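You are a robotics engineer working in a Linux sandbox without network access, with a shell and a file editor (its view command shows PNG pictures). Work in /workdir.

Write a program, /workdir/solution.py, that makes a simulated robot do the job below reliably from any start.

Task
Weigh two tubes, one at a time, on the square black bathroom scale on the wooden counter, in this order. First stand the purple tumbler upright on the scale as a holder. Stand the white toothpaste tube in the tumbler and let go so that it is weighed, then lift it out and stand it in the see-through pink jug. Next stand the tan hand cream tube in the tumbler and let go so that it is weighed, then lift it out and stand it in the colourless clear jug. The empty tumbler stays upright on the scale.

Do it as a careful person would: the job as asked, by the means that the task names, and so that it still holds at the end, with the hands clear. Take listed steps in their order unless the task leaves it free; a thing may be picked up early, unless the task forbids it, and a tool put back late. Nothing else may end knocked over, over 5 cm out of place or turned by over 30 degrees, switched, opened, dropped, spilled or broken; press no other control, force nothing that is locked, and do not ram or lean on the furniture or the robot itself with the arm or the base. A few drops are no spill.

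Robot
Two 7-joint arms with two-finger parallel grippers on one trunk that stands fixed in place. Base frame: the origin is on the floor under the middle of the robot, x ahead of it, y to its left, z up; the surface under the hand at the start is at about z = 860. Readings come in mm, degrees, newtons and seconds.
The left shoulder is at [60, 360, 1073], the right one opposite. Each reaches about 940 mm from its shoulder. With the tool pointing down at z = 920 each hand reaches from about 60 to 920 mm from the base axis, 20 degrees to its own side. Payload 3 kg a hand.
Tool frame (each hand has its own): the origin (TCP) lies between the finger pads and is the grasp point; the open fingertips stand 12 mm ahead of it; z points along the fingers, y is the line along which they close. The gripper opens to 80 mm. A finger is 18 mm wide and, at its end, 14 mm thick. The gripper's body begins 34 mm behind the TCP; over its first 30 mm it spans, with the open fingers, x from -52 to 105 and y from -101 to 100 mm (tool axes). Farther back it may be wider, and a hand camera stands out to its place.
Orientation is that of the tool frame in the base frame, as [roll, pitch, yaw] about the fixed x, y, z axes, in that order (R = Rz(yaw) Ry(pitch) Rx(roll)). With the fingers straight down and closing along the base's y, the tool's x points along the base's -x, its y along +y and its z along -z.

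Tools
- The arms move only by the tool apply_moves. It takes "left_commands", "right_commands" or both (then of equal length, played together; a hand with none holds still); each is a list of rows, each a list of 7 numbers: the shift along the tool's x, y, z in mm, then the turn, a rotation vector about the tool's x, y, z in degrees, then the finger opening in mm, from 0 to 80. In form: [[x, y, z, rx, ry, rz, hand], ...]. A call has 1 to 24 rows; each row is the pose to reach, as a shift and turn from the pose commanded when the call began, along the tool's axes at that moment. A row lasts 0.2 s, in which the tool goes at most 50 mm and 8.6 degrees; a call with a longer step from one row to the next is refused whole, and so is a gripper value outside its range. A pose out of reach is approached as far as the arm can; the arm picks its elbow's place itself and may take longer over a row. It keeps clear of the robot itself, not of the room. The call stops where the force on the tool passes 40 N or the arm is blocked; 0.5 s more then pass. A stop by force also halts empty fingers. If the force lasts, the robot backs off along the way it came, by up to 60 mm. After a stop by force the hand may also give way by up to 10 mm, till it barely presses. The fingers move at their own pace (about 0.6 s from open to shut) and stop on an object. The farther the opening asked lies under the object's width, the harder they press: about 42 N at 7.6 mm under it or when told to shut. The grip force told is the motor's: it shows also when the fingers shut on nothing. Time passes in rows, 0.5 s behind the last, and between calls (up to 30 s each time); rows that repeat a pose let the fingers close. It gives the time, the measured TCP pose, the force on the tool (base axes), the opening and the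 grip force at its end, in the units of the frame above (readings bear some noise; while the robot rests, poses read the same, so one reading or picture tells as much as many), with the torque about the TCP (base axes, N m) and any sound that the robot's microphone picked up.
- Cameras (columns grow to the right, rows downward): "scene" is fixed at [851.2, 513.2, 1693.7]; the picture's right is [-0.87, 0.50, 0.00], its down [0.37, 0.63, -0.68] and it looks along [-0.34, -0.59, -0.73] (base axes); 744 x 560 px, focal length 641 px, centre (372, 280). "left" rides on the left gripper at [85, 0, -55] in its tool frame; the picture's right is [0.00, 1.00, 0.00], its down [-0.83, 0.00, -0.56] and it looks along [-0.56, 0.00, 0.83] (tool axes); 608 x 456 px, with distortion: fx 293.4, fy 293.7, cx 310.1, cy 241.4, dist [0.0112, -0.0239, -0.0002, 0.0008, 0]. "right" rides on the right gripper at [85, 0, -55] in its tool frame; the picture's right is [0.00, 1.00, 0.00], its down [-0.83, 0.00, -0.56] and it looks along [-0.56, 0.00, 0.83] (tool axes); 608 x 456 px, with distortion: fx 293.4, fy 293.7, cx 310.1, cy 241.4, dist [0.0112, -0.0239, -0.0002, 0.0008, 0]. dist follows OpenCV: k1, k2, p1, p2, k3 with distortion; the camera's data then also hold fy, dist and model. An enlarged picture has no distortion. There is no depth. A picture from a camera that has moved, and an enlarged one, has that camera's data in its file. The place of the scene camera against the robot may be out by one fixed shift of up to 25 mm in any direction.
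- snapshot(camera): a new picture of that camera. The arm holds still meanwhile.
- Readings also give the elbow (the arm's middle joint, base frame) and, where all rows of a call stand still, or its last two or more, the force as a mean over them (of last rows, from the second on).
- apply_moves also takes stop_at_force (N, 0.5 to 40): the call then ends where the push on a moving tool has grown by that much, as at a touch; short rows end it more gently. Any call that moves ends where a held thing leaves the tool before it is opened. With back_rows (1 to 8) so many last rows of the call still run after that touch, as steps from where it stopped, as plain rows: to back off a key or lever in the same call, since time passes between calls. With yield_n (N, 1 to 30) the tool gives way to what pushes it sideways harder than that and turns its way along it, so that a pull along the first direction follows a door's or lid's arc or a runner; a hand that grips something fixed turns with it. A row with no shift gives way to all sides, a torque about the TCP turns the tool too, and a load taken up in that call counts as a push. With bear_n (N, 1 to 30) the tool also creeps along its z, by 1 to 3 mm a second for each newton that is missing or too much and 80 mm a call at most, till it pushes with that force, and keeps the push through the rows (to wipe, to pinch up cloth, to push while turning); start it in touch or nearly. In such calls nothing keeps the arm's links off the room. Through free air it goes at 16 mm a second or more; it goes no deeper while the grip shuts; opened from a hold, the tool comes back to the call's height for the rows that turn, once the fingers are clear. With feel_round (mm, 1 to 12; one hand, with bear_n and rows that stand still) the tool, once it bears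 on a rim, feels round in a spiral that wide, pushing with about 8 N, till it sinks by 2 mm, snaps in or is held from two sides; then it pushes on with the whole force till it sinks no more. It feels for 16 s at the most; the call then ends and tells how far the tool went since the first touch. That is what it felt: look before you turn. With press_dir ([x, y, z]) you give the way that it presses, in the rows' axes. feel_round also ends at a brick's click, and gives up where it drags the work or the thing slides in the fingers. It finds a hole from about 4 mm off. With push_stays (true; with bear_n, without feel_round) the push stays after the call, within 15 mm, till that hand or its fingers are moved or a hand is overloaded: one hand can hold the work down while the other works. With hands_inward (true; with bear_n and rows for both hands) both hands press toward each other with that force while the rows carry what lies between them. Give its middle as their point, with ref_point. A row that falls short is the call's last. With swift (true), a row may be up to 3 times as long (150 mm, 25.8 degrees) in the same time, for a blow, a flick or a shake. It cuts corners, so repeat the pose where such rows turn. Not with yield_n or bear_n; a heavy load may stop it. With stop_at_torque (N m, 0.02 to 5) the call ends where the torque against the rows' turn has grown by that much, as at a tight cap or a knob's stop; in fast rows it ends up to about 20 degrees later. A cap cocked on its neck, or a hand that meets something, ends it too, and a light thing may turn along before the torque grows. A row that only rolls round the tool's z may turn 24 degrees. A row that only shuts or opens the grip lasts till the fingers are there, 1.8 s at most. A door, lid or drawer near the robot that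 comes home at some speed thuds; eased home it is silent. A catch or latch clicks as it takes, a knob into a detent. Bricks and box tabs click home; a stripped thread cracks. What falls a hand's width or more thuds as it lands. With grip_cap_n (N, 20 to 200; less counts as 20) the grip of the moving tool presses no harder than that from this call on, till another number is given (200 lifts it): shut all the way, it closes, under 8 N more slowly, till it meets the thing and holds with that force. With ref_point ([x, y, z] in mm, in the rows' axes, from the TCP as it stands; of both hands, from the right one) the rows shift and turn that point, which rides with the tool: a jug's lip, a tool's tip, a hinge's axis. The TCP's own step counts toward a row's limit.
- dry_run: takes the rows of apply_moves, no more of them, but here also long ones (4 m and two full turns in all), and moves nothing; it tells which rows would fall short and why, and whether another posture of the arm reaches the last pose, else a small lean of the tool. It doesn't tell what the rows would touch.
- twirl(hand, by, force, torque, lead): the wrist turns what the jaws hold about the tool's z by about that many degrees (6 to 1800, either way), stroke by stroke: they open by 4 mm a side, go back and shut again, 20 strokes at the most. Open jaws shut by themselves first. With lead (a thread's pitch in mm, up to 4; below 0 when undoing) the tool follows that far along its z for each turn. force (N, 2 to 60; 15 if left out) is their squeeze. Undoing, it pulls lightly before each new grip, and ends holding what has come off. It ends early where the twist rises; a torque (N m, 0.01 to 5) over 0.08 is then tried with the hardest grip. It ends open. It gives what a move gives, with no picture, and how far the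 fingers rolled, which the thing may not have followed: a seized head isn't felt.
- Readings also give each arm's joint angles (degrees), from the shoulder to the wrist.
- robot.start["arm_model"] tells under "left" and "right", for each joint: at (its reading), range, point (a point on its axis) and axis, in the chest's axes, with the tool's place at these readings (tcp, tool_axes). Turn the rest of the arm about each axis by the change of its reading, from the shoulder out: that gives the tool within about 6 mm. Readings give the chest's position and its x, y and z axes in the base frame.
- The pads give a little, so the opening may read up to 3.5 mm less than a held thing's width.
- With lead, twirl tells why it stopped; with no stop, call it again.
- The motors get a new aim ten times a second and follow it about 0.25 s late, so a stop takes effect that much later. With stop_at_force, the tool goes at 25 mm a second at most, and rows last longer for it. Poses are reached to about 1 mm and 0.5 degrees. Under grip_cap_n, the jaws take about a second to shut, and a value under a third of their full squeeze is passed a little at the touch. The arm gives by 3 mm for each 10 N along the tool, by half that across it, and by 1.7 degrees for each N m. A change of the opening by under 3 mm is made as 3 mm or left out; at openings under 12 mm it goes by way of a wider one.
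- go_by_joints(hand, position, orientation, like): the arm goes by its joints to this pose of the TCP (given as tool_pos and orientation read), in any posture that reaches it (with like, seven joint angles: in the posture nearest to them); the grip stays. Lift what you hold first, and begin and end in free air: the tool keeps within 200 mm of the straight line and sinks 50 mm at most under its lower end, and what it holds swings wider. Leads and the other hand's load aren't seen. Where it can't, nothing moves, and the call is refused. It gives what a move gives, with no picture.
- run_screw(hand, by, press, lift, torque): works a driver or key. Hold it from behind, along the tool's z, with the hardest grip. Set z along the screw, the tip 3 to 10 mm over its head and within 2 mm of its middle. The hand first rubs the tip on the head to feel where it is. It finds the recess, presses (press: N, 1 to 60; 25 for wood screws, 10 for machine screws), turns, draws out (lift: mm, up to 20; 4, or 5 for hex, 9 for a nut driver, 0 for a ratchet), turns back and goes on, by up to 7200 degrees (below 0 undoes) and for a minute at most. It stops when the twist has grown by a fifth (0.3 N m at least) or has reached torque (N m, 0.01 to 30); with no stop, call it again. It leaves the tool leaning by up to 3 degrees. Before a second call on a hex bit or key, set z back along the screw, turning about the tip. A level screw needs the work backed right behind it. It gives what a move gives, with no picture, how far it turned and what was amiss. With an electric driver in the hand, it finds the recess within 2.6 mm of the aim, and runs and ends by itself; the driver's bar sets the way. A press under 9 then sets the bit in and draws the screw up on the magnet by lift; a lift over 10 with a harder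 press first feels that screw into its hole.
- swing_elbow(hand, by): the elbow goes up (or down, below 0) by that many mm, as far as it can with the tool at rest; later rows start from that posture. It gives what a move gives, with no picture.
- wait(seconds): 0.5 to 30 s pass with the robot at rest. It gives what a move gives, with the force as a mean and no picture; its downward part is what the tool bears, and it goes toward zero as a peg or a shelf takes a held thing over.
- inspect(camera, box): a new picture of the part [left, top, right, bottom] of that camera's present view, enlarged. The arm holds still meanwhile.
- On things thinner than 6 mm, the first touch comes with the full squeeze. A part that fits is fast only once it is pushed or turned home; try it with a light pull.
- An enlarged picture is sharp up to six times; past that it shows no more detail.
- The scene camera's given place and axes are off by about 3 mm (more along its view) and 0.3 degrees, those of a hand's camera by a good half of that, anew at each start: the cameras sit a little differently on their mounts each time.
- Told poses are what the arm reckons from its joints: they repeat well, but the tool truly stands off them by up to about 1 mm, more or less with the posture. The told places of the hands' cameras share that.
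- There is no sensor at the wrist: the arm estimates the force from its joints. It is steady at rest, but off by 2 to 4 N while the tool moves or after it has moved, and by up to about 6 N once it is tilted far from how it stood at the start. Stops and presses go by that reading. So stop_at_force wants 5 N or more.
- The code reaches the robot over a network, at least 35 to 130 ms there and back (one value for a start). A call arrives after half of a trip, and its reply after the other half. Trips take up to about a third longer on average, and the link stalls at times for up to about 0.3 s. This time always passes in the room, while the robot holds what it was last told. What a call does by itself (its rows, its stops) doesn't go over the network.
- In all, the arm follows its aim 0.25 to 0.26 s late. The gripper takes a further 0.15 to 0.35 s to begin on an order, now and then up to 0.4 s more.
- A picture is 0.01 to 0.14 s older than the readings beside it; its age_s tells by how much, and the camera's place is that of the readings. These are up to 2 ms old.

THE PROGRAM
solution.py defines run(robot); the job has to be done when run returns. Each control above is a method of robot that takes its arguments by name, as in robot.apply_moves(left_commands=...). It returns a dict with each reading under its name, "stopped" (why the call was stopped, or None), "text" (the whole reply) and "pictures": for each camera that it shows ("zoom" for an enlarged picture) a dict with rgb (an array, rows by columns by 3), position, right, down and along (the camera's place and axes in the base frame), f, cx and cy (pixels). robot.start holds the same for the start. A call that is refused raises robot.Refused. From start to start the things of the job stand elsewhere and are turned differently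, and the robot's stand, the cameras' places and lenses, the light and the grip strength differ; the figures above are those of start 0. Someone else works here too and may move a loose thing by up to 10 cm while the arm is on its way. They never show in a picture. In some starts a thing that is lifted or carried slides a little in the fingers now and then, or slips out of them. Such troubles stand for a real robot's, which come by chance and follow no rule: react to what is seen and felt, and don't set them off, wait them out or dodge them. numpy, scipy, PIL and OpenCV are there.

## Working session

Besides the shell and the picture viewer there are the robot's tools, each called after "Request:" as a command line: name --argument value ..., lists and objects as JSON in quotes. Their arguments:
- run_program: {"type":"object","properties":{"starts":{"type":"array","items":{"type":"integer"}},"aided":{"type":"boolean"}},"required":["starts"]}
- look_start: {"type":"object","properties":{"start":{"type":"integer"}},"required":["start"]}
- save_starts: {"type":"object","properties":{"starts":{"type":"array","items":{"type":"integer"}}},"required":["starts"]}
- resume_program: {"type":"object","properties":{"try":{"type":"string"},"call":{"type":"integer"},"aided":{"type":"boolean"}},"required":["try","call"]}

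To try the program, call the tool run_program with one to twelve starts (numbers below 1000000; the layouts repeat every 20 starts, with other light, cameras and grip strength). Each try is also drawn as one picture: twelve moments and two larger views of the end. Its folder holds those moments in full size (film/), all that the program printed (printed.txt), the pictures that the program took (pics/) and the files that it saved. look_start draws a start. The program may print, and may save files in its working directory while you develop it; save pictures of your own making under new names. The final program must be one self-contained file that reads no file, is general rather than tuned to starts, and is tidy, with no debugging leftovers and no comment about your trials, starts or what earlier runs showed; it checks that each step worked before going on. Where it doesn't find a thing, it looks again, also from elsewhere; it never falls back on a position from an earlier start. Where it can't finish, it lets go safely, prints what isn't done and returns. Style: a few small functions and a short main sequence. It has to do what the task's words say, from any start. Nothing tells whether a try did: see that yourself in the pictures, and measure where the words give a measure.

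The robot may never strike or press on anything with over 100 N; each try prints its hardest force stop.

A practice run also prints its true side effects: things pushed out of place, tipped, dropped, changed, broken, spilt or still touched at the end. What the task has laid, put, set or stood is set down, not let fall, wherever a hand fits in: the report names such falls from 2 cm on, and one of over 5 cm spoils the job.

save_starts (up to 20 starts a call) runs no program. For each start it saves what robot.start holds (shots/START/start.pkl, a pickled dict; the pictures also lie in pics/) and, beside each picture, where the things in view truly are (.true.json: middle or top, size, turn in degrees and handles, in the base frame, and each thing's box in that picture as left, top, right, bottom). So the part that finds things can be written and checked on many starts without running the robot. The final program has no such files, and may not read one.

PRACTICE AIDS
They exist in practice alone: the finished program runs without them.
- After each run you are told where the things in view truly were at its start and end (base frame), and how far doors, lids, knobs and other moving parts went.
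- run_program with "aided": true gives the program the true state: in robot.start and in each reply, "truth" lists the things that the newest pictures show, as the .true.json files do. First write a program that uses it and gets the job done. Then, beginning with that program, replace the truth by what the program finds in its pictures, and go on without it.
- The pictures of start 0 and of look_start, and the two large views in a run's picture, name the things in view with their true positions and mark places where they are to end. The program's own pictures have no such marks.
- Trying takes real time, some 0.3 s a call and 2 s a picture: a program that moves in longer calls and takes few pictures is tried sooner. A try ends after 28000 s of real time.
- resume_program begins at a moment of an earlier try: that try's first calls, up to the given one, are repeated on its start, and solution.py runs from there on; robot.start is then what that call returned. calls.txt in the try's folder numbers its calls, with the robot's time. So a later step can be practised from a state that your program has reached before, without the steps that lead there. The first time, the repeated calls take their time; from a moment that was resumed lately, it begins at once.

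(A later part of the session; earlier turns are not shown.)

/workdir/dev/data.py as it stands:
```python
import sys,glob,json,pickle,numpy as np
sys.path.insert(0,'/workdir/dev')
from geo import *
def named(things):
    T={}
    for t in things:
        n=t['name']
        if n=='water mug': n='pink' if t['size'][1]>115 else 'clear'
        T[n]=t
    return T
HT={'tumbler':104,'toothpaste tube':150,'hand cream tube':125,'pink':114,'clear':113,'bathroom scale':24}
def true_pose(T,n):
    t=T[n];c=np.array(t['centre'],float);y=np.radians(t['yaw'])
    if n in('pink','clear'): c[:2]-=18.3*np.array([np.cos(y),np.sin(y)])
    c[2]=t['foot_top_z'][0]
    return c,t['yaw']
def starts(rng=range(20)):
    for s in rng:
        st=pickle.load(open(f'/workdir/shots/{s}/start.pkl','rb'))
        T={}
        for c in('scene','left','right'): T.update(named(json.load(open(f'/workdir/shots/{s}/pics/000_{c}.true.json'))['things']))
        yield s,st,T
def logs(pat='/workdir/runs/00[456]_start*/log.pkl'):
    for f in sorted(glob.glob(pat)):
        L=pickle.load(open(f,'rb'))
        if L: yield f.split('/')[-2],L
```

Request:
run_program --starts '[100,101,102,103,104,105,106,107,108,109]'

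```text
start 100: the program ran to its end; ended at 280 s after 150 calls; force stops 0; side effects: none; picture: runs/016_start100/film.png
truly, at the start (base frame, mm): tumbler middle [481.0, -139.0, 912.0], turned 87.0 degrees; bathroom scale pan top [572.0, -350.0, 884.0], turned 90.0 degrees; toothpaste tube middle [541.0, 99.0, 935.0], turned 109.0 degrees; water mug middle [700.0, -72.0, 917.0], turned 90.0 degrees; hand cream tube middle [512.0, 193.0, 922.0], turned 163.0 degrees; water mug middle [697.0, 202.0, 917.0], turned 89.0 degrees; label printer print button middle [600.0, 388.0, 901.0], slid to -0.0 (shut 0.0, open 2.0); label printer switch middle [600.0, 435.0, 903.0], turned to 0.0 degrees (shut 0.0, open 24.0); label printer tape lid middle [676.0, 410.0, 905.0], turned to -0.0 degrees (shut 0.0, open 100.0); dehumidifier switch middle [892.0, -315.0, 1128.0], turned to -0.0 degrees (shut 0.0, open 24.0); label printer middle [640.0, 410.0, 880.0], turned -90.0 degrees; bathroom scale middle [590.0, -350.0, 872.0], turned 90.0 degrees
truly, at the end (base frame, mm): tumbler middle [537.0, -271.0, 936.0], turned 86.0 degrees; bathroom scale pan top [572.0, -350.0, 884.0], turned 90.0 degrees; toothpaste tube middle [699.0, -86.0, 939.0], turned 160.0 degrees; water mug middle [700.0, -72.0, 917.0], turned 90.0 degrees; hand cream tube middle [698.0, 182.0, 926.0], turned 131.0 degrees; water mug middle [697.0, 202.0, 917.0], turned 89.0 degrees; label printer switch middle [600.0, 435.0, 903.0], turned to 0.0 degrees (shut 0.0, open 24.0); label printer print button middle [600.0, 388.0, 901.0], slid to -0.0 (shut 0.0, open 2.0); label printer middle [640.0, 410.0, 880.0], turned -90.0 degrees; label printer tape lid middle [676.0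, 410.0, 905.0], turned to -0.0 degrees (shut 0.0, open 100.0); bathroom scale middle [590.0, -350.0, 872.0], turned 90.0 degrees; carbon monoxide alarm middle [639.0, 630.0, 875.0], turned -90.0 degrees; carbon monoxide alarm battery lid middle [668.0, 630.0, 888.0], turned to -0.0 degrees (shut 0.0, open 120.0)
truly, parts that move: label printer print button slides from 0 (shut) to 2 (open) mm: -0 at the start, -0 to -0 on the way, -0 at the end; label printer switch turns from 0 (shut) to 24 (open) degrees: 0 at the start, 0 to 0 on the way, 0 at the end; label printer tape lid turns from 0 (shut) to 100 (open) degrees: -0 at the start, -0 to -0 on the way, -0 at the end; dehumidifier switch turns from 0 (shut) to 24 (open) degrees: -0 at the start, -0 to -0 on the way, -0 at the end; carbon monoxide alarm test button slides from 0 (shut) to 2 (open) mm: -0 at the start, -0 to -0 on the way, -0 at the end; carbon monoxide alarm battery lid turns from 0 (shut) to 120 (open) degrees: -0 at the start, -0 to -0 on the way, -0 at the end; shoe dryer timer turns from 0 (shut) to 180 (open) degrees: 0 at the start, 0 to 0 on the way, 0 at the end; labels drawer slides from 0 (shut) to 465 (open) mm: 0 at the start, 0 to 0 on the way, 0 at the end
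Done.

start 101: the program ran to its end; ended at 408 s after 195 calls; force stops 0; side effects: none; picture: runs/016_start101/film.png
truly, at the start (base frame, mm): tumbler middle [655.0, -91.0, 912.0], turned -80.0 degrees; bathroom scale pan top [672.0, -300.0, 884.0], turned 90.0 degrees; toothpaste tube middle [670.0, 108.0, 935.0], turned -101.0 degrees; water mug middle [800.0, -22.0, 917.0], turned 90.0 degrees; hand cream tube middle [587.0, 187.0, 922.0], turned -47.0 degrees; water mug middle [724.0, 257.0, 917.0], turned 90.0 degrees; label printer print button middle [700.0, 438.0, 901.0], slid to -0.0 (shut 0.0, open 2.0); label printer switch middle [699.0, 485.0, 903.0], turned to 0.0 degrees (shut 0.0, open 24.0); bathroom scale middle [690.0, -300.0, 872.0], turned 90.0 degrees; label printer tape lid middle [776.0, 460.0, 905.0], turned to -0.0 degrees (shut 0.0, open 100.0); label printer middle [740.0, 460.0, 880.0], turned -90.0 degrees
truly, at the end (base frame, mm): tumbler middle [609.0, -214.0, 936.0], turned -79.0 degrees; bathroom scale pan top [672.0, -300.0, 884.0], turned 90.0 degrees; toothpaste tube middle [802.0, -41.0, 939.0], turned 18.0 degrees; water mug middle [800.0, -22.0, 917.0], turned 90.0 degrees; hand cream tube middle [726.0, 240.0, 926.0], turned -47.0 degrees; water mug middle [724.0, 257.0, 917.0], turned 90.0 degrees; label printer switch middle [699.0, 485.0, 903.0], turned to 0.0 degrees (shut 0.0, open 24.0); label printer print button middle [700.0, 438.0, 901.0], slid to -0.0 (shut 0.0, open 2.0)
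truly, parts that move: label printer print button slides from 0 (shut) to 2 (open) mm: -0 at the start, -0 to -0 on the way, -0 at the end; label printer switch turns from 0 (shut) to 24 (open) degrees: 0 at the start, 0 to 0 on the way, 0 at the end; label printer tape lid turns from 0 (shut) to 100 (open) degrees: -0 at the start, -0 to -0 on the way, -0 at the end; shoe dryer timer turns from 0 (shut) to 180 (open) degrees: 0 at the start, 0 to 0 on the way, 0 at the end; dehumidifier switch turns from 0 (shut) to 24 (open) degrees: -0 at the start, -0 to -0 on the way, -0 at the end; labels drawer slides from 0 (shut) to 465 (open) mm: 0 at the start, 0 to 0 on the way, 0 at the end; carbon monoxide alarm test button slides from 0 (shut) to 2 (open) mm: -0 at the start, -0 to -0 on the way, -0 at the end
Looking again: the tumbler is not where it was.
Done.

start 102: the program ran to its end; ended at 379 s after 199 calls; force stops 0; side effects: none; picture: runs/016_start102/film.png
truly, at the start (base frame, mm): tumbler middle [598.0, -39.0, 912.0], turned 12.0 degrees; bathroom scale pan top [622.0, -300.0, 884.0], turned 90.0 degrees; toothpaste tube middle [520.0, 80.0, 935.0], turned -123.0 degrees; water mug middle [750.0, -22.0, 917.0], turned 90.0 degrees; hand cream tube middle [583.0, 214.0, 922.0], turned -116.0 degrees; water mug middle [710.0, 204.0, 917.0], turned -116.0 degrees; dehumidifier switch middle [942.0, -265.0, 1128.0], turned to -0.0 degrees (shut 0.0, open 24.0); bathroom scale middle [640.0, -300.0, 872.0], turned 90.0 degrees; label printer print button middle [650.0, 438.0, 901.0], slid to -0.0 (shut 0.0, open 2.0)
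truly, at the end (base frame, mm): tumbler middle [580.0, -223.0, 936.0], turned 16.0 degrees; bathroom scale pan top [622.0, -300.0, 884.0], turned 90.0 degrees; toothpaste tube middle [750.0, -42.0, 939.0], turned 6.0 degrees; water mug middle [750.0, -22.0, 917.0], turned 90.0 degrees; hand cream tube middle [719.0, 223.0, 926.0], turned -46.0 degrees; water mug middle [710.0, 204.0, 917.0], turned -116.0 degrees; label printer switch middle [649.0, 485.0, 903.0], turned to 0.0 degrees (shut 0.0, open 24.0); label printer print button middle [650.0, 438.0, 901.0], slid to -0.0 (shut 0.0, open 2.0); label printer middle [690.0, 460.0, 880.0], turned -90.0 degrees; label printer tape lid middle [726.0, 460.0, 905.0], turned to -0.0 degrees (shut 0.0, open 100.0); carbon monoxide alarm test button middle [660.0, 672.0, 891.0], slid to -0.0 (shut 0.0, open 2.0)
truly, parts that move: dehumidifier switch turns from 0 (shut) to 24 (open) degrees: -0 at the start, -0 to -0 on the way, -0 at the end; label printer print button slides from 0 (shut) to 2 (open) mm: -0 at the start, -0 to -0 on the way, -0 at the end; label printer switch turns from 0 (shut) to 24 (open) degrees: 0 at the start, 0 to 0 on the way, 0 at the end; label printer tape lid turns from 0 (shut) to 100 (open) degrees: -0 at the start, -0 to -0 on the way, -0 at the end; carbon monoxide alarm test button slides from 0 (shut) to 2 (open) mm: -0 at the start, -0 to -0 on the way, -0 at the end; shoe dryer timer turns from 0 (shut) to 180 (open) degrees: 0 at the start, 0 to 0 on the way, 0 at the end; labels drawer slides from 0 (shut) to 465 (open) mm: 0 at the start, 0 to 0 on the way, 0 at the end
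Looking again: the tumbler is not where it was.
Looking again: the toothpaste slipped from the fingers.
Done.

start 103: the program ran to its end; ended at 254 s after 145 calls; force stops 0; side effects: none; picture: runs/016_start103/film.png
truly, at the start (base frame, mm): tumbler middle [546.0, -27.0, 912.0], turned 86.0 degrees; bathroom scale pan top [622.0, -250.0, 884.0], turned 90.0 degrees; toothpaste tube middle [537.0, 117.0, 935.0], turned -92.0 degrees; water mug middle [750.0, 28.0, 917.0], turned 90.0 degrees; hand cream tube middle [529.0, 263.0, 922.0], turned 5.0 degrees; water mug middle [699.0, 201.0, 917.0], turned -90.0 degrees; dehumidifier switch middle [942.0, -215.0, 1128.0], turned to -0.0 degrees (shut 0.0, open 24.0); bathroom scale middle [640.0, -250.0, 872.0], turned 90.0 degrees; polishing pad middle [845.0, -200.0, 875.0]; dehumidifier middle [1020.0, -150.0, 1012.0], turned -90.0 degrees; open beeswax tin middle [830.0, -330.0, 871.0], turned -90.0 degrees; label printer print button middle [650.0, 488.0, 901.0], slid to -0.0 (shut 0.0, open 2.0); shoe dryer timer middle [900.0, 60.0, 958.0], turned to 0.0 degrees (shut 0.0, open 180.0); label printer switch middle [650.0, 535.0, 903.0], turned to 0.0 degrees (shut 0.0, open 24.0)
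truly, at the end (base frame, mm): tumbler middle [609.0, -212.0, 936.0], turned 86.0 degrees; bathroom scale pan top [622.0, -250.0, 884.0], turned 90.0 degrees; toothpaste tube middle [754.0, 9.0, 939.0], turned -53.0 degrees; water mug middle [750.0, 28.0, 917.0], turned 90.0 degrees; hand cream tube middle [702.0, 218.0, 926.0], turned -45.0 degrees; water mug middle [699.0, 201.0, 917.0], turned -90.0 degrees; label printer switch middle [650.0, 535.0, 903.0], turned to 0.0 degrees (shut 0.0, open 24.0); label printer print button middle [650.0, 488.0, 901.0], slid to -0.0 (shut 0.0, open 2.0); label printer middle [690.0, 510.0, 880.0], turned -90.0 degrees; label printer tape lid middle [726.0, 510.0, 905.0], turned to -0.0 degrees (shut 0.0, open 100.0)
truly, parts that move: dehumidifier switch turns from 0 (shut) to 24 (open) degrees: -0 at the start, -0 to -0 on the way, -0 at the end; label printer print button slides from 0 (shut) to 2 (open) mm: -0 at the start, -0 to -0 on the way, -0 at the end; shoe dryer timer turns from 0 (shut) to 180 (open) degrees: 0 at the start, 0 to 0 on the way, 0 at the end; label printer switch turns from 0 (shut) to 24 (open) degrees: 0 at the start, 0 to 0 on the way, 0 at the end; label printer tape lid turns from 0 (shut) to 100 (open) degrees: -0 at the start, -0 to -0 on the way, -0 at the end; labels drawer slides from 0 (shut) to 465 (open) mm: 0 at the start, 0 to 0 on the way, 0 at the end
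Done.

start 104: the program ran to its end; ended at 592 s after 302 calls; force stops 0; side effects: none; picture: runs/016_start104/film.png
truly, at the start (base frame, mm): tumbler middle [595.0, -97.0, 912.0], turned 168.0 degrees; bathroom scale pan top [672.0, -300.0, 884.0], turned 90.0 degrees; toothpaste tube middle [585.0, 53.0, 935.0], turned 44.0 degrees; water mug middle [800.0, -22.0, 917.0], turned 90.0 degrees; hand cream tube middle [574.0, 137.0, 922.0], turned -165.0 degrees; water mug middle [747.0, 189.0, 917.0], turned 80.0 degrees; bathroom scale middle [690.0, -300.0, 872.0], turned 90.0 degrees
truly, at the end (base frame, mm): tumbler middle [612.0, -218.0, 936.0], turned 168.0 degrees; bathroom scale pan top [672.0, -300.0, 884.0], turned 90.0 degrees; toothpaste tube middle [801.0, -42.0, 939.0], turned 29.0 degrees; water mug middle [800.0, -22.0, 917.0], turned 90.0 degrees; hand cream tube middle [744.0, 175.0, 926.0], turned -38.0 degrees; water mug middle [747.0, 189.0, 917.0], turned 80.0 degrees; label printer switch middle [699.0, 485.0, 903.0], turned to 0.0 degrees (shut 0.0, open 24.0); label printer print button middle [700.0, 438.0, 901.0], slid to -0.0 (shut 0.0, open 2.0)
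truly, parts that move: label printer switch turns from 0 (shut) to 24 (open) degrees: 0 at the start, 0 to 0 on the way, 0 at the end; label printer print button slides from 0 (shut) to 2 (open) mm: -0 at the start, -0 to -0 on the way, -0 at the end; shoe dryer timer turns from 0 (shut) to 180 (open) degrees: 0 at the start, 0 to 0 on the way, 0 at the end; dehumidifier switch turns from 0 (shut) to 24 (open) degrees: -0 at the start, -0 to -0 on the way, -0 at the end; labels drawer slides from 0 (shut) to 465 (open) mm: 0 at the start, 0 to 0 on the way, 0 at the end; label printer tape lid turns from 0 (shut) to 100 (open) degrees: -0 at the start, -0 to -0 on the way, -0 at the end
Looking again: the toothpaste slipped from the fingers.
Looking again: the hand cream slipped from the fingers.
Looking again: the hand cream is not where it was.
Looking again: the hand cream slipped from the fingers.
Done.

start 105: the program ran to its end; ended at 529 s after 275 calls; force stops 0; side effects: none; picture: runs/016_start105/film.png
truly, at the start (base frame, mm): tumbler middle [595.0, -91.0, 912.0], turned 50.0 degrees; bathroom scale pan top [672.0, -350.0, 884.0], turned 90.0 degrees; toothpaste tube middle [628.0, 112.0, 935.0], turned -15.0 degrees; water mug middle [800.0, -72.0, 917.0], turned 90.0 degrees; hand cream tube middle [607.0, 215.0, 922.0], turned -153.0 degrees; water mug middle [765.0, 129.0, 917.0], turned -52.0 degrees; bathroom scale middle [690.0, -350.0, 872.0], turned 90.0 degrees
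truly, at the end (base frame, mm): tumbler middle [621.0, -275.0, 936.0], turned 46.0 degrees; bathroom scale pan top [672.0, -350.0, 884.0], turned 90.0 degrees; toothpaste tube middle [790.0, -94.0, 939.0], turned -147.0 degrees; water mug middle [800.0, -72.0, 917.0], turned 90.0 degrees; hand cream tube middle [753.0, 142.0, 926.0], turned 10.0 degrees; water mug middle [765.0, 129.0, 917.0], turned -52.0 degrees; label printer switch middle [700.0, 435.0, 903.0], turned to 0.0 degrees (shut 0.0, open 24.0); label printer print button middle [700.0, 388.0, 901.0], slid to -0.0 (shut 0.0, open 2.0)
truly, parts that move: label printer switch turns from 0 (shut) to 24 (open) degrees: 0 at the start, 0 to 0 on the way, 0 at the end; label printer print button slides from 0 (shut) to 2 (open) mm: -0 at the start, -0 to -0 on the way, -0 at the end; shoe dryer timer turns from 0 (shut) to 180 (open) degrees: 0 at the start, 0 to 0 on the way, 0 at the end; labels drawer slides from 0 (shut) to 465 (open) mm: 0 at the start, 0 to 0 on the way, 0 at the end; dehumidifier switch turns from 0 (shut) to 24 (open) degrees: -0 at the start, -0 to -0 on the way, -0 at the end; label printer tape lid turns from 0 (shut) to 100 (open) degrees: -0 at the start, -0 to -0 on the way, -0 at the end; carbon monoxide alarm test button slides from 0 (shut) to 2 (open) mm: -0 at the start, -0 to -0 on the way, -0 at the end
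Looking again: the toothpaste slipped from the fingers.
Looking again: the hand cream slipped from the fingers.
Looking again: there is no room to set the hand cream down.
Done.

start 106: the program ran to its end; ended at 995 s after 355 calls; force stops 0; side effects: none; picture: runs/016_start106/film.png
truly, at the start (base frame, mm): tumbler middle [575.0, -66.0, 912.0], turned -120.0 degrees; bathroom scale pan top [672.0, -300.0, 884.0], turned 90.0 degrees; toothpaste tube middle [601.0, 59.0, 935.0], turned -115.0 degrees; water mug middle [772.0, 9.0, 917.0], turned -83.0 degrees; hand cream tube middle [598.0, 152.0, 922.0], turned 63.0 degrees; water mug middle [786.0, 236.0, 917.0], turned 91.0 degrees; bathroom scale middle [690.0, -300.0, 872.0], turned 90.0 degrees; label printer print button middle [700.0, 438.0, 901.0], slid to -0.0 (shut 0.0, open 2.0)
truly, at the end (base frame, mm): tumbler middle [612.0, -212.0, 936.0], turned -120.0 degrees; bathroom scale pan top [672.0, -300.0, 884.0], turned 90.0 degrees; toothpaste tube middle [769.0, 32.0, 939.0], turned -43.0 degrees; water mug middle [772.0, 9.0, 917.0], turned -83.0 degrees; hand cream tube middle [790.0, 214.0, 926.0], turned 132.0 degrees; water mug middle [786.0, 236.0, 917.0], turned 91.0 degrees; label printer switch middle [700.0, 485.0, 903.0], turned to 0.0 degrees (shut 0.0, open 24.0); label printer print button middle [700.0, 438.0, 901.0], slid to -0.0 (shut 0.0, open 2.0)
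truly, parts that move: label printer print button slides from 0 (shut) to 2 (open) mm: -0 at the start, -0 to -0 on the way, -0 at the end; label printer switch turns from 0 (shut) to 24 (open) degrees: 0 at the start, 0 to 0 on the way, 0 at the end; shoe dryer timer turns from 0 (shut) to 180 (open) degrees: 0 at the start, 0 to 0 on the way, 0 at the end; dehumidifier switch turns from 0 (shut) to 24 (open) degrees: -0 at the start, -0 to -0 on the way, -0 at the end; label printer tape lid turns from 0 (shut) to 100 (open) degrees: -0 at the start, -0 to -0 on the way, -0 at the end; labels drawer slides from 0 (shut) to 465 (open) mm: 0 at the start, 0 to 0 on the way, 0 at the end; carbon monoxide alarm test button slides from 0 (shut) to 2 (open) mm: -0 at the start, -0 to -0 on the way, -0 at the end; carbon monoxide alarm battery lid turns from 0 (shut) to 120 (open) degrees: -0 at the start, -0 to -0 on the way, -0 at the end
Looking again: the hand cream would not go down.
Looking again: the hand cream is not where it was.
Looking again: the hand cream is not where it was.
Done.

start 107: the program ran to its end; ended at 1640 s after 367 calls; force stops 0; side effects: lilac tumbler tipped; picture: runs/016_start107/film.png
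truly, at the start (base frame, mm): tumbler middle [577.0, -138.0, 912.0], turned -18.0 degrees; bathroom scale pan top [622.0, -350.0, 884.0], turned 90.0 degrees; toothpaste tube middle [610.0, -41.0, 935.0], turned 4.0 degrees; water mug middle [750.0, -72.0, 917.0], turned 90.0 degrees; hand cream tube middle [540.0, 79.0, 922.0], turned 46.0 degrees; water mug middle [701.0, 108.0, 917.0], turned 149.0 degrees; bathroom scale middle [640.0, -350.0, 872.0], turned 90.0 degrees; label printer print button middle [650.0, 388.0, 901.0], slid to -0.0 (shut 0.0, open 2.0); label printer switch middle [650.0, 435.0, 903.0], turned to 0.0 degrees (shut 0.0, open 24.0); label printer tape lid middle [726.0, 410.0, 905.0], turned to -0.0 degrees (shut 0.0, open 100.0); dehumidifier switch middle [942.0, -315.0, 1128.0], turned to -0.0 degrees (shut 0.0, open 24.0); label printer middle [690.0, 410.0, 880.0], turned -90.0 degrees
truly, at the end (base frame, mm): tumbler middle [691.0, -137.0, 889.0], turned -130.0 degrees; bathroom scale pan top [622.0, -350.0, 884.0], turned 90.0 degrees; toothpaste tube middle [609.0, -41.0, 935.0], turned 2.0 degrees; water mug middle [755.0, -67.0, 917.0], turned 93.0 degrees; hand cream tube middle [540.0, 79.0, 922.0], turned 46.0 degrees; water mug middle [701.0, 108.0, 917.0], turned 149.0 degrees; label printer switch middle [650.0, 435.0, 903.0], turned to 0.0 degrees (shut 0.0, open 24.0); label printer print button middle [650.0, 388.0, 901.0], slid to -0.0 (shut 0.0, open 2.0); carbon monoxide alarm test button middle [660.0, 622.0, 891.0], slid to -0.0 (shut 0.0, open 2.0); bathroom scale middle [640.0, -350.0, 872.0], turned 90.0 degrees; label printer middle [690.0, 410.0, 880.0], turned -90.0 degrees; label printer tape lid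 middle [726.0, 410.0, 905.0], turned to -0.0 degrees (shut 0.0, open 100.0)
truly, parts that move: label printer print button slides from 0 (shut) to 2 (open) mm: -0 at the start, -0 to -0 on the way, -0 at the end; label printer switch turns from 0 (shut) to 24 (open) degrees: 0 at the start, 0 to 0 on the way, 0 at the end; label printer tape lid turns from 0 (shut) to 100 (open) degrees: -0 at the start, -0 to -0 on the way, -0 at the end; dehumidifier switch turns from 0 (shut) to 24 (open) degrees: -0 at the start, -0 to -0 on the way, -0 at the end; carbon monoxide alarm test button slides from 0 (shut) to 2 (open) mm: -0 at the start, -0 to -0 on the way, -0 at the end; shoe dryer timer turns from 0 (shut) to 180 (open) degrees: 0 at the start, 0 to 0 on the way, 0 at the end; carbon monoxide alarm battery lid turns from 0 (shut) to 120 (open) degrees: -0 at the start, -0 to -0 on the way, -0 at the end; labels drawer slides from 0 (shut) to 465 (open) mm: 0 at the start, 0 to 0 on the way, 0 at the end
Looking again: the tumbler slipped from the fingers.
Looking again: the fingers missed the tumbler.
Looking again: there is no way to grip the tumbler.
Looking again: there is no way to grip the tumbler.
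Looking again: there is no way to grip the tumbler.
Looking again: there is no way to grip the tumbler.
Looking again: there is no way to grip the tumbler.
Looking again: there is no way to grip the tumbler.
Looking again: there is no way to grip the tumbler.
Looking again: there is no way to grip the tumbler.
Looking again: there is no way to grip the tumbler.
Looking again: there is no way to grip the tumbler.
Not done: the tumbler does not stand in or on the scale.

start 108: the program ran to its end; ended at 365 s after 163 calls; force stops 0; side effects: none; picture: runs/016_start108/film.png
truly, at the start (base frame, mm): tumbler middle [516.0, -20.0, 912.0], turned 87.0 degrees; bathroom scale pan top [622.0, -300.0, 884.0], turned 90.0 degrees; toothpaste tube middle [606.0, -23.0, 935.0], turned -54.0 degrees; water mug middle [750.0, -22.0, 917.0], turned 90.0 degrees; hand cream tube middle [552.0, 165.0, 922.0], turned 4.0 degrees; water mug middle [699.0, 154.0, 917.0], turned -24.0 degrees; bathroom scale middle [640.0, -300.0, 872.0], turned 90.0 degrees; dehumidifier switch middle [942.0, -265.0, 1128.0], turned to -0.0 degrees (shut 0.0, open 24.0); label printer print button middle [650.0, 438.0, 901.0], slid to -0.0 (shut 0.0, open 2.0); label printer switch middle [650.0, 485.0, 903.0], turned to 0.0 degrees (shut 0.0, open 24.0); polishing pad middle [845.0, -250.0, 875.0]; label printer tape lid middle [726.0, 460.0, 905.0], turned to -0.0 degrees (shut 0.0, open 100.0)
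truly, at the end (base frame, mm): tumbler middle [591.0, -234.0, 936.0], turned 87.0 degrees; bathroom scale pan top [622.0, -300.0, 884.0], turned 90.0 degrees; toothpaste tube middle [754.0, -41.0, 939.0], turned 8.0 degrees; water mug middle [750.0, -22.0, 917.0], turned 90.0 degrees; hand cream tube middle [684.0, 163.0, 926.0], turned -46.0 degrees; water mug middle [699.0, 154.0, 917.0], turned -24.0 degrees; label printer switch middle [650.0, 485.0, 903.0], turned to 0.0 degrees (shut 0.0, open 24.0); label printer print button middle [650.0, 438.0, 901.0], slid to -0.0 (shut 0.0, open 2.0); label printer middle [690.0, 460.0, 880.0], turned -90.0 degrees; label printer tape lid middle [726.0, 460.0, 905.0], turned to -0.0 degrees (shut 0.0, open 100.0); carbon monoxide alarm test button middle [660.0, 672.0, 891.0], slid to -0.0 (shut 0.0, open 2.0)
truly, parts that move: dehumidifier switch turns from 0 (shut) to 24 (open) degrees: -0 at the start, -0 to -0 on the way, -0 at the end; label printer print button slides from 0 (shut) to 2 (open) mm: -0 at the start, -0 to -0 on the way, -0 at the end; label printer switch turns from 0 (shut) to 24 (open) degrees: 0 at the start, 0 to 0 on the way, 0 at the end; label printer tape lid turns from 0 (shut) to 100 (open) degrees: -0 at the start, -0 to -0 on the way, -0 at the end; carbon monoxide alarm test button slides from 0 (shut) to 2 (open) mm: -0 at the start, -0 to -0 on the way, -0 at the end; shoe dryer timer turns from 0 (shut) to 180 (open) degrees: 0 at the start, 0 to 0 on the way, 0 at the end; labels drawer slides from 0 (shut) to 465 (open) mm: 0 at the start, 0 to 0 on the way, 0 at the end
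Done.

start 109: the program ran to its end; ended at 325 s after 168 calls; force stops 0; side effects: none; picture: runs/016_start109/film.png
truly, at the start (base frame, mm): tumbler middle [541.0, -51.0, 912.0], turned 39.0 degrees; bathroom scale pan top [622.0, -300.0, 884.0], turned 90.0 degrees; toothpaste tube middle [522.0, 48.0, 935.0], turned -101.0 degrees; water mug middle [750.0, -22.0, 917.0], turned 90.0 degrees; hand cream tube middle [536.0, 255.0, 922.0], turned 14.0 degrees; water mug middle [750.0, 178.0, 917.0], turned 90.0 degrees; label printer print button middle [650.0, 438.0, 901.0], slid to -0.0 (shut 0.0, open 2.0); bathroom scale middle [640.0, -300.0, 872.0], turned 90.0 degrees; label printer switch middle [650.0, 485.0, 903.0], turned to 0.0 degrees (shut 0.0, open 24.0); dehumidifier switch middle [942.0, -265.0, 1128.0], turned to -0.0 degrees (shut 0.0, open 24.0); label printer tape lid middle [726.0, 460.0, 905.0], turned to -0.0 degrees (shut 0.0, open 100.0); label printer middle [690.0, 460.0, 880.0], turned -90.0 degrees
truly, at the end (base frame, mm): tumbler middle [581.0, -234.0, 936.0], turned 40.0 degrees; bathroom scale pan top [622.0, -300.0, 884.0], turned 90.0 degrees; toothpaste tube middle [752.0, -42.0, 939.0], turned 9.0 degrees; water mug middle [750.0, -22.0, 917.0], turned 90.0 degrees; hand cream tube middle [752.0, 163.0, 926.0], turned -43.0 degrees; water mug middle [750.0, 178.0, 917.0], turned 90.0 degrees; label printer switch middle [650.0, 485.0, 903.0], turned to 0.0 degrees (shut 0.0, open 24.0); label printer print button middle [650.0, 438.0, 901.0], slid to -0.0 (shut 0.0, open 2.0); label printer middle [690.0, 460.0, 880.0], turned -90.0 degrees; label printer tape lid middle [726.0,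 460.0, 905.0], turned to -0.0 degrees (shut 0.0, open 100.0)
truly, parts that move: label printer print button slides from 0 (shut) to 2 (open) mm: -0 at the start, -0 to -0 on the way, -0 at the end; label printer switch turns from 0 (shut) to 24 (open) degrees: 0 at the start, 0 to 0 on the way, 0 at the end; dehumidifier switch turns from 0 (shut) to 24 (open) degrees: -0 at the start, -0 to -0 on the way, -0 at the end; label printer tape lid turns from 0 (shut) to 100 (open) degrees: -0 at the start, -0 to -0 on the way, -0 at the end; carbon monoxide alarm test button slides from 0 (shut) to 2 (open) mm: -0 at the start, -0 to -0 on the way, -0 at the end; shoe dryer timer turns from 0 (shut) to 180 (open) degrees: 0 at the start, 0 to 0 on the way, 0 at the end; labels drawer slides from 0 (shut) to 465 (open) mm: 0 at the start, 0 to 0 on the way, 0 at the end
Looking again: the tumbler is not where it was.
Done.
```

```bash
cd /workdir/runs; ls -la 016_start107 016_start106; head -90 016_start107/out.txt | cut -c1-190
```

```text
016_start106:
total 115368
drwxr-xr-x  4 agent agent      4096 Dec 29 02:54 .
drwxr-xr-x 72 agent agent      4096 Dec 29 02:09 ..
-rw-r--r--  1 agent agent      7796 Jan  1  1970 calls.txt
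drwxr-xr-x  2 agent agent      4096 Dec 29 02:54 film
-rw-r--r--  1 agent agent   1323834 Jan  1  1970 film.png
-rw-r--r--  1 agent agent 116710754 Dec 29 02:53 log.pkl
-rw-r--r--  1 agent agent      9684 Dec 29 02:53 out.txt
drwxr-xr-x  2 agent agent     12288 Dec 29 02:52 pics
-rw-r--r--  1 agent agent       157 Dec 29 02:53 printed.txt
-rw-r--r--  1 agent agent     45989 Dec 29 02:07 solution.py

016_start107:
total 127088
drwxr-xr-x  4 agent agent      4096 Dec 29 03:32 .
drwxr-xr-x 72 agent agent      4096 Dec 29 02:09 ..
-rw-r--r--  1 agent agent      8334 Jan  1  1970 calls.txt
drwxr-xr-x  2 agent agent      4096 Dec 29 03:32 film
-rw-r--r--  1 agent agent   1517939 Jan  1  1970 film.png
-rw-r--r--  1 agent agent 128512872 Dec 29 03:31 log.pkl
-rw-r--r--  1 agent agent      9128 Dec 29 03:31 out.txt
drwxr-xr-x  2 agent agent     12288 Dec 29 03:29 pics
-rw-r--r--  1 agent agent       677 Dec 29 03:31 printed.txt
-rw-r--r--  1 agent agent     45989 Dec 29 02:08 solution.py
  23.4    see tumbler n6496 v2+4  q0.53  3s
  23.4    see pink jug n6496 v2+4  q0.39  3s
  23.4    see clear jug n6496 v2+4  q0.28  3s
  23.4    see clear jug n155904 v2+4 free q0.15  30s
  23.4    see toothpaste n37152 v2+4  q0.42  6s
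  23.4    see hand cream n36870 v2+4  q0.44  7s
  71.3    see clear jug n6496 v2+8  q0.33  7s
  71.3    see clear jug n155904 v2+8 free q0.14  85s
 114.1    see clear jug n6496 v2+12  q0.33  8s
 114.1 plan tumbler -> scale ('right', array([ 574., -136.,  953.]), array([45.,  0.,  0.]))
 125.7    see tumbler n81 v14+2  q0.55  1s
 127.5    see tumbler n81 v16+2  q0.55  1s
 131.9 picked tumbler gap 61.4 
 131.9 aim tumbler -> scale [ 560. -258.  977.] [45. -0.  0.] gap 61.4
 134.1    stop stopped in row 6 (right hand): the held thing left the tool; the comma [565.3, -203.6, 993.0]
 134.1 ## Looking again: the tumbler slipped from the fingers.
 157.1    see tumbler n6496 v18+4  q0.08  2s
 157.1    see tumbler n155904 v18+4 free q0.61  22s
 157.1    see pink jug n6496 v18+4  q0.44  2s
 157.1    see clear jug n6496 v18+4  q0.32  2s
 157.1    see clear jug n155904 v18+4 free q0.14  29s
 157.1    see toothpaste n36906 v18+4  q0.50  7s
 157.1    see hand cream n36900 v18+4  q0.44  7s
 206.4    see clear jug n6496 v18+8  q0.32  4s
 206.4    see clear jug n155904 v18+8 free q0.14  61s
 249.4    see clear jug n6496 v18+12  q0.33  6s
 249.4    see clear jug n155904 v18+12 free q0.16  118s
 249.4 plan tumbler -> scale None
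 249.4 plan tumbler -> upright on the counter None
 249.4 plan tumbler -> flat on the counter ('left', array([ 617., -129.,  892.]), array([-165.,   44.,    0.]))
 289.6    see tumbler n81 v30+2  q0.61  0s
 291.5    see tumbler n81 v32+2  q0.63  0s
 299.9 ## Looking again: the fingers missed the tumbler.
 329.8    see tumbler n6496 v34+4  q0.17  2s
 329.8    see tumbler n155904 v34+4 free q0.63  19s
 329.8    see pink jug n6496 v34+4  q0.43  1s
 329.8    see clear jug n6496 v34+4  q0.32  1s
 329.8    see clear jug n155904 v34+4 free q0.13  20s
 329.8    see toothpaste n36972 v34+4  q0.51  8s
 329.8    see hand cream n36972 v34+4  q0.44  9s
 377.3    see clear jug n6496 v34+8  q0.32  3s
 377.3    see clear jug n155904 v34+8 free q0.15  38s
 421.5    see clear jug n6496 v34+12  q0.33  5s
 421.5    see clear jug n155904 v34+12 free q0.16  69s
 421.5 plan tumbler -> scale None
 421.5 plan tumbler -> upright on the counter None
 421.5 plan tumbler -> flat on the counter None
 421.5 ## Looking again: there is no way to grip the tumbler.
 470.0    see tumbler n6496 v46+4  q0.17  2s
 470.0    see tumbler n155904 v46+4 free q0.63  23s
 470.0    see pink jug n6496 v46+4  q0.43  2s
 470.0    see clear jug n6496 v46+4  q0.32  2s
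 470.0    see clear jug n155904 v46+4 free q0.15  23s
 470.0    see toothpaste n36984 v46+4  q0.51  9s
 470.0    see hand cream n36984 v46+4  q0.43  8s
 519.5    see clear jug n6496 v46+8  q0.32  4s
 519.5    see clear jug n155904 v46+8 free q0.14  47s
 562.3    see clear jug n6496 v46+12  q0.33  5s
 562.3    see clear jug n155904 v46+12 free q0.15  59s
 562.3 plan tumbler -> scale None
 562.3 plan tumbler -> upright on the counter None
 562.3 plan tumbler -> flat on the counter None
 562.3 ## Looking again: there is no way to grip the tumbler.
 610.6    see tumbler n6496 v58+4  q0.17  2s
 610.6    see tumbler n155904 v58+4 free q0.62  21s
 610.6    see pink jug n6496 v58+4  q0.42  2s
 610.6    see clear jug n6496 v58+4  q0.32  2s
 610.6    see clear jug n155904 v58+4 free q0.15  24s
 610.6    see toothpaste n36966 v58+4  q0.49  8s
 610.6    see hand cream n36972 v58+4  q0.42  8s
 658.5    see clear jug n6496 v58+8  q0.32  3s
 658.5    see clear jug n155904 v58+8 free q0.14  43s
 701.2    see clear jug n6496 v58+12  q0.33  4s
 701.2    see clear jug n155904 v58+12 free q0.16  49s
 701.2 plan tumbler -> scale None
 701.2 plan tumbler -> upright on the counter None
 701.2 plan tumbler -> flat on the counter None
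 701.2 ## Looking again: there is no way to grip the tumbler.
 749.4    see tumbler n6496 v70+4  q0.16  2s
 749.4    see tumbler n155904 v70+4 free q0.62  22s
 749.4    see pink jug n6496 v70+4  q0.43  2s
 749.4    see clear jug n6496 v70+4  q0.32  2s
 749.4    see clear jug n155904 v70+4 free q0.15  22s
 749.4    see toothpaste n36978 v70+4  q0.52  8s
 749.4    see hand cream n36972 v70+4  q0.44  8s
 798.3    see clear jug n6496 v70+8  q0.32  3s
 798.3    see clear jug n155904 v70+8 free q0.14  42s
 841.4    see clear jug n6496 v70+12  q0.33  4s
 841.4 plan tumbler -> scale None
 841.4 plan tumbler -> upright on the counter None
```

View /workdir/runs/016_start107/film.png

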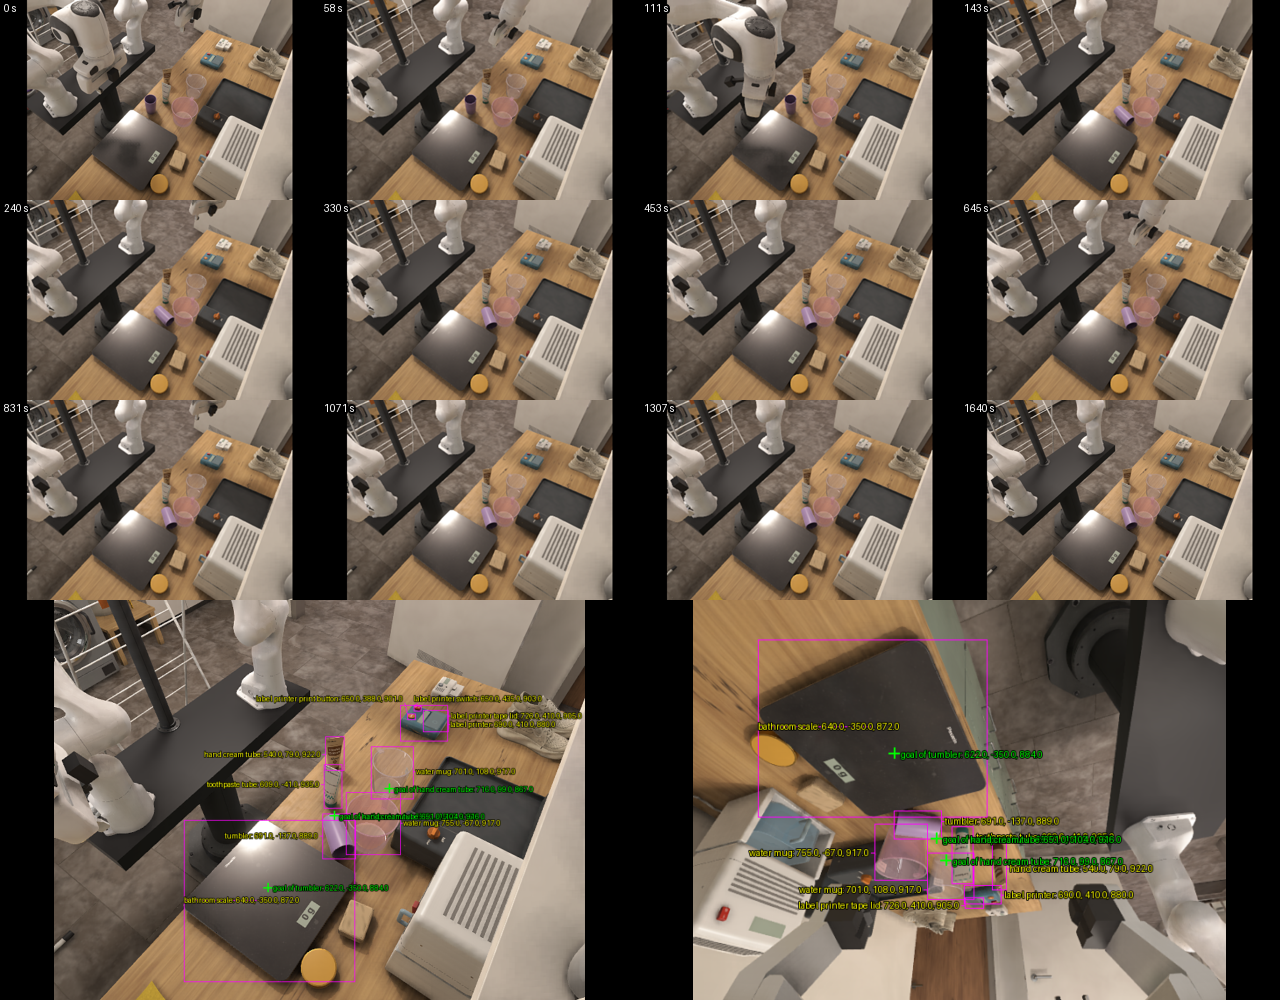

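```bash
cd /workdir && cat dev/rep.py dev/show.py; sed -n 30,110p runs/016_start107/calls.txt; ls runs/016_start107/pics | head -80
```

```text
from data import *
import time
_src=''.join(open(f).read() for f in sorted(glob.glob('/workdir/src/[a-d]_*.py')))
exec(_src)
NAME = {'tumbler': 'tumbler', 'toothpaste': 'toothpaste tube', 'hand cream': 'hand cream tube', 'pink jug': 'pink', 'clear jug': 'clear'}
def load(run): return pickle.load(open(f'/workdir/runs/{run}/log.pkl','rb'))
def things():
    import re,textwrap
    body=_src[_src.index('def run(robot):'):]
    body=body[body.index('\n')+1:body.index('    job = ')]
    d={};exec(textwrap.dedent(body),globals(),d)
    return {t.name:t for t in d.values() if isinstance(t,Thing)}
def truepose(T,th):
    t=T[NAME[th.name]];c=np.array(t['centre'],float);y=np.radians(t['yaw'])
    if 'jug' in th.name: c[:2]-=18.3*np.array([np.cos(y),np.sin(y)])
    return shift(c)@turn(Z,t['yaw'])@lift(-th.height/2)
def yawof(p): return np.degrees(np.arctan2(p[1,0],p[0,0]))
def overlay(pic,th,pose,col,im=None,S=1):
    return draw(pic,[carry(pose,np.vstack([r,r[:1]])) for r in (th.ring(z)[0] for z in (0,th.sections[1,0],th.height))],col,S,im)
from ev import *
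import rep
ims=[]
for a in sys.argv[2:]:
    run,i=a.split(':');L=load(run);e=L['events'][int(i)]
    job,th,V=setup(L,e);tp=truepose(e['truth'],th)
    last={};orig=rep.search
    def spy(*a,**k): r=orig(*a,**k);last.setdefault('r',[]).append(r);return r
    rep.search=spy
    getattr(job,e['kind'])(th,V,**e['k']);rep.search=orig
    p,q=max(last['r'],key=lambda r:r[1])
    print(a,e['name'],[round(float(r[1]),2) for r in last['r']],place(p-tp).round(1),[np.round(match(th,np.array([tp,p]),v,1.5),2).T.tolist() for v in V])
    for v,j in zip(V,e['views']):
        pic=L['views'][j][0];im=pic['rgb'].copy();im[(v.depth<1e4)&(np.indices(v.depth.shape).sum(0)%6==0)]=(255,255,0)
        im=overlay(pic,th,tp,(0,255,0),im);im=overlay(pic,th,p,(255,0,0),im)
        c=project(pic,carry(p,th.hull)).mean(0).astype(int).clip((170,170),np.maximum(np.array(im.shape[1::-1])-170,170))
        ims.append(im[c[1]-170:c[1]+170,c[0]-170:c[0]+170])
mont(ims,'../view/a.png',int(sys.argv[1]),1.2)
30 121.6 s apply_moves
31 125.7 s apply_moves
32 125.8 s inspect
33 126.0 s snapshot
34 127.5 s apply_moves
35 127.6 s inspect
36 127.7 s snapshot
37 130.1 s apply_moves
38 131.9 s apply_moves
39 132.1 s dry_run
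40 134.1 s apply_moves
41 135.1 s apply_moves
42 136.5 s apply_moves
43 137.8 s apply_moves
44 140.2 s apply_moves
45 141.2 s apply_moves
46 142.8 s apply_moves
47 146.2 s apply_moves
48 146.5 s snapshot
49 149.9 s apply_moves
50 150.0 s snapshot
51 153.4 s apply_moves
52 153.6 s snapshot
53 157.1 s apply_moves
54 157.2 s snapshot
55 191.4 s apply_moves
56 191.6 s snapshot
57 196.2 s apply_moves
58 196.3 s snapshot
59 201.3 s apply_moves
60 201.4 s snapshot
61 206.4 s apply_moves
62 206.5 s snapshot
63 239.6 s apply_moves
64 239.8 s snapshot
65 243.1 s apply_moves
66 243.2 s snapshot
67 246.3 s apply_moves
68 246.4 s snapshot
69 249.4 s apply_moves
70 249.6 s snapshot
71 279.7 s dry_run
72 280.7 s apply_moves
73 285.8 s apply_moves
74 289.6 s apply_moves
75 289.8 s snapshot
76 289.9 s inspect
77 291.5 s apply_moves
78 291.6 s snapshot
79 291.7 s inspect
80 295.0 s apply_moves
81 298.2 s apply_moves
82 299.9 s apply_moves
83 300.9 s apply_moves
84 302.7 s apply_moves
85 306.9 s apply_moves
86 310.1 s apply_moves
87 311.1 s apply_moves
88 312.9 s apply_moves
89 313.9 s apply_moves
90 317.4 s apply_moves
91 317.5 s snapshot
92 321.0 s apply_moves
93 321.1 s snapshot
94 325.5 s apply_moves
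95 325.6 s snapshot
96 329.8 s apply_moves
97 329.9 s snapshot
98 364.1 s apply_moves
99 364.3 s snapshot
100 368.6 s apply_moves
101 368.7 s snapshot
102 372.9 s apply_moves
103 373.1 s snapshot
104 377.3 s apply_moves
105 377.4 s snapshot
106 410.5 s apply_moves
107 410.7 s snapshot
108 413.7 s apply_moves
109 413.8 s snapshot
110 417.6 s apply_moves
000_left.json
000_left.png
000_right.json
000_right.png
000_scene.json
000_scene.png
007_left.json
007_left.png
010_left.json
010_left.png
012_right.json
012_right.png
015_right.json
015_right.png
018_left.json
018_left.png
020_left.json
020_left.png
023_right.json
023_right.png
025_right.json
025_right.png
028_left.json
028_left.png
030_left.json
030_left.png
033_right.json
033_right.png
035_right.json
035_right.png
040_zoom.json
040_zoom.png
041_right.json
041_right.png
044_zoom.json
044_zoom.png
045_right.json
045_right.png
059_left.json
059_left.png
061_left.json
061_left.png
064_right.json
064_right.png
066_right.json
066_right.png
069_left.json
069_left.png
071_left.json
071_left.png
073_right.json
073_right.png
076_right.json
076_right.png
079_left.json
079_left.png
081_left.json
081_left.png
083_right.json
083_right.png
085_right.json
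085_right.png
091_left.json
091_left.png
092_zoom.json
092_zoom.png
094_left.json
094_left.png
095_zoom.json
095_zoom.png
109_left.json
109_left.png
111_left.json
111_left.png
113_right.json
113_right.png
116_right.json
116_right.png
119_left.json
119_left.png
```

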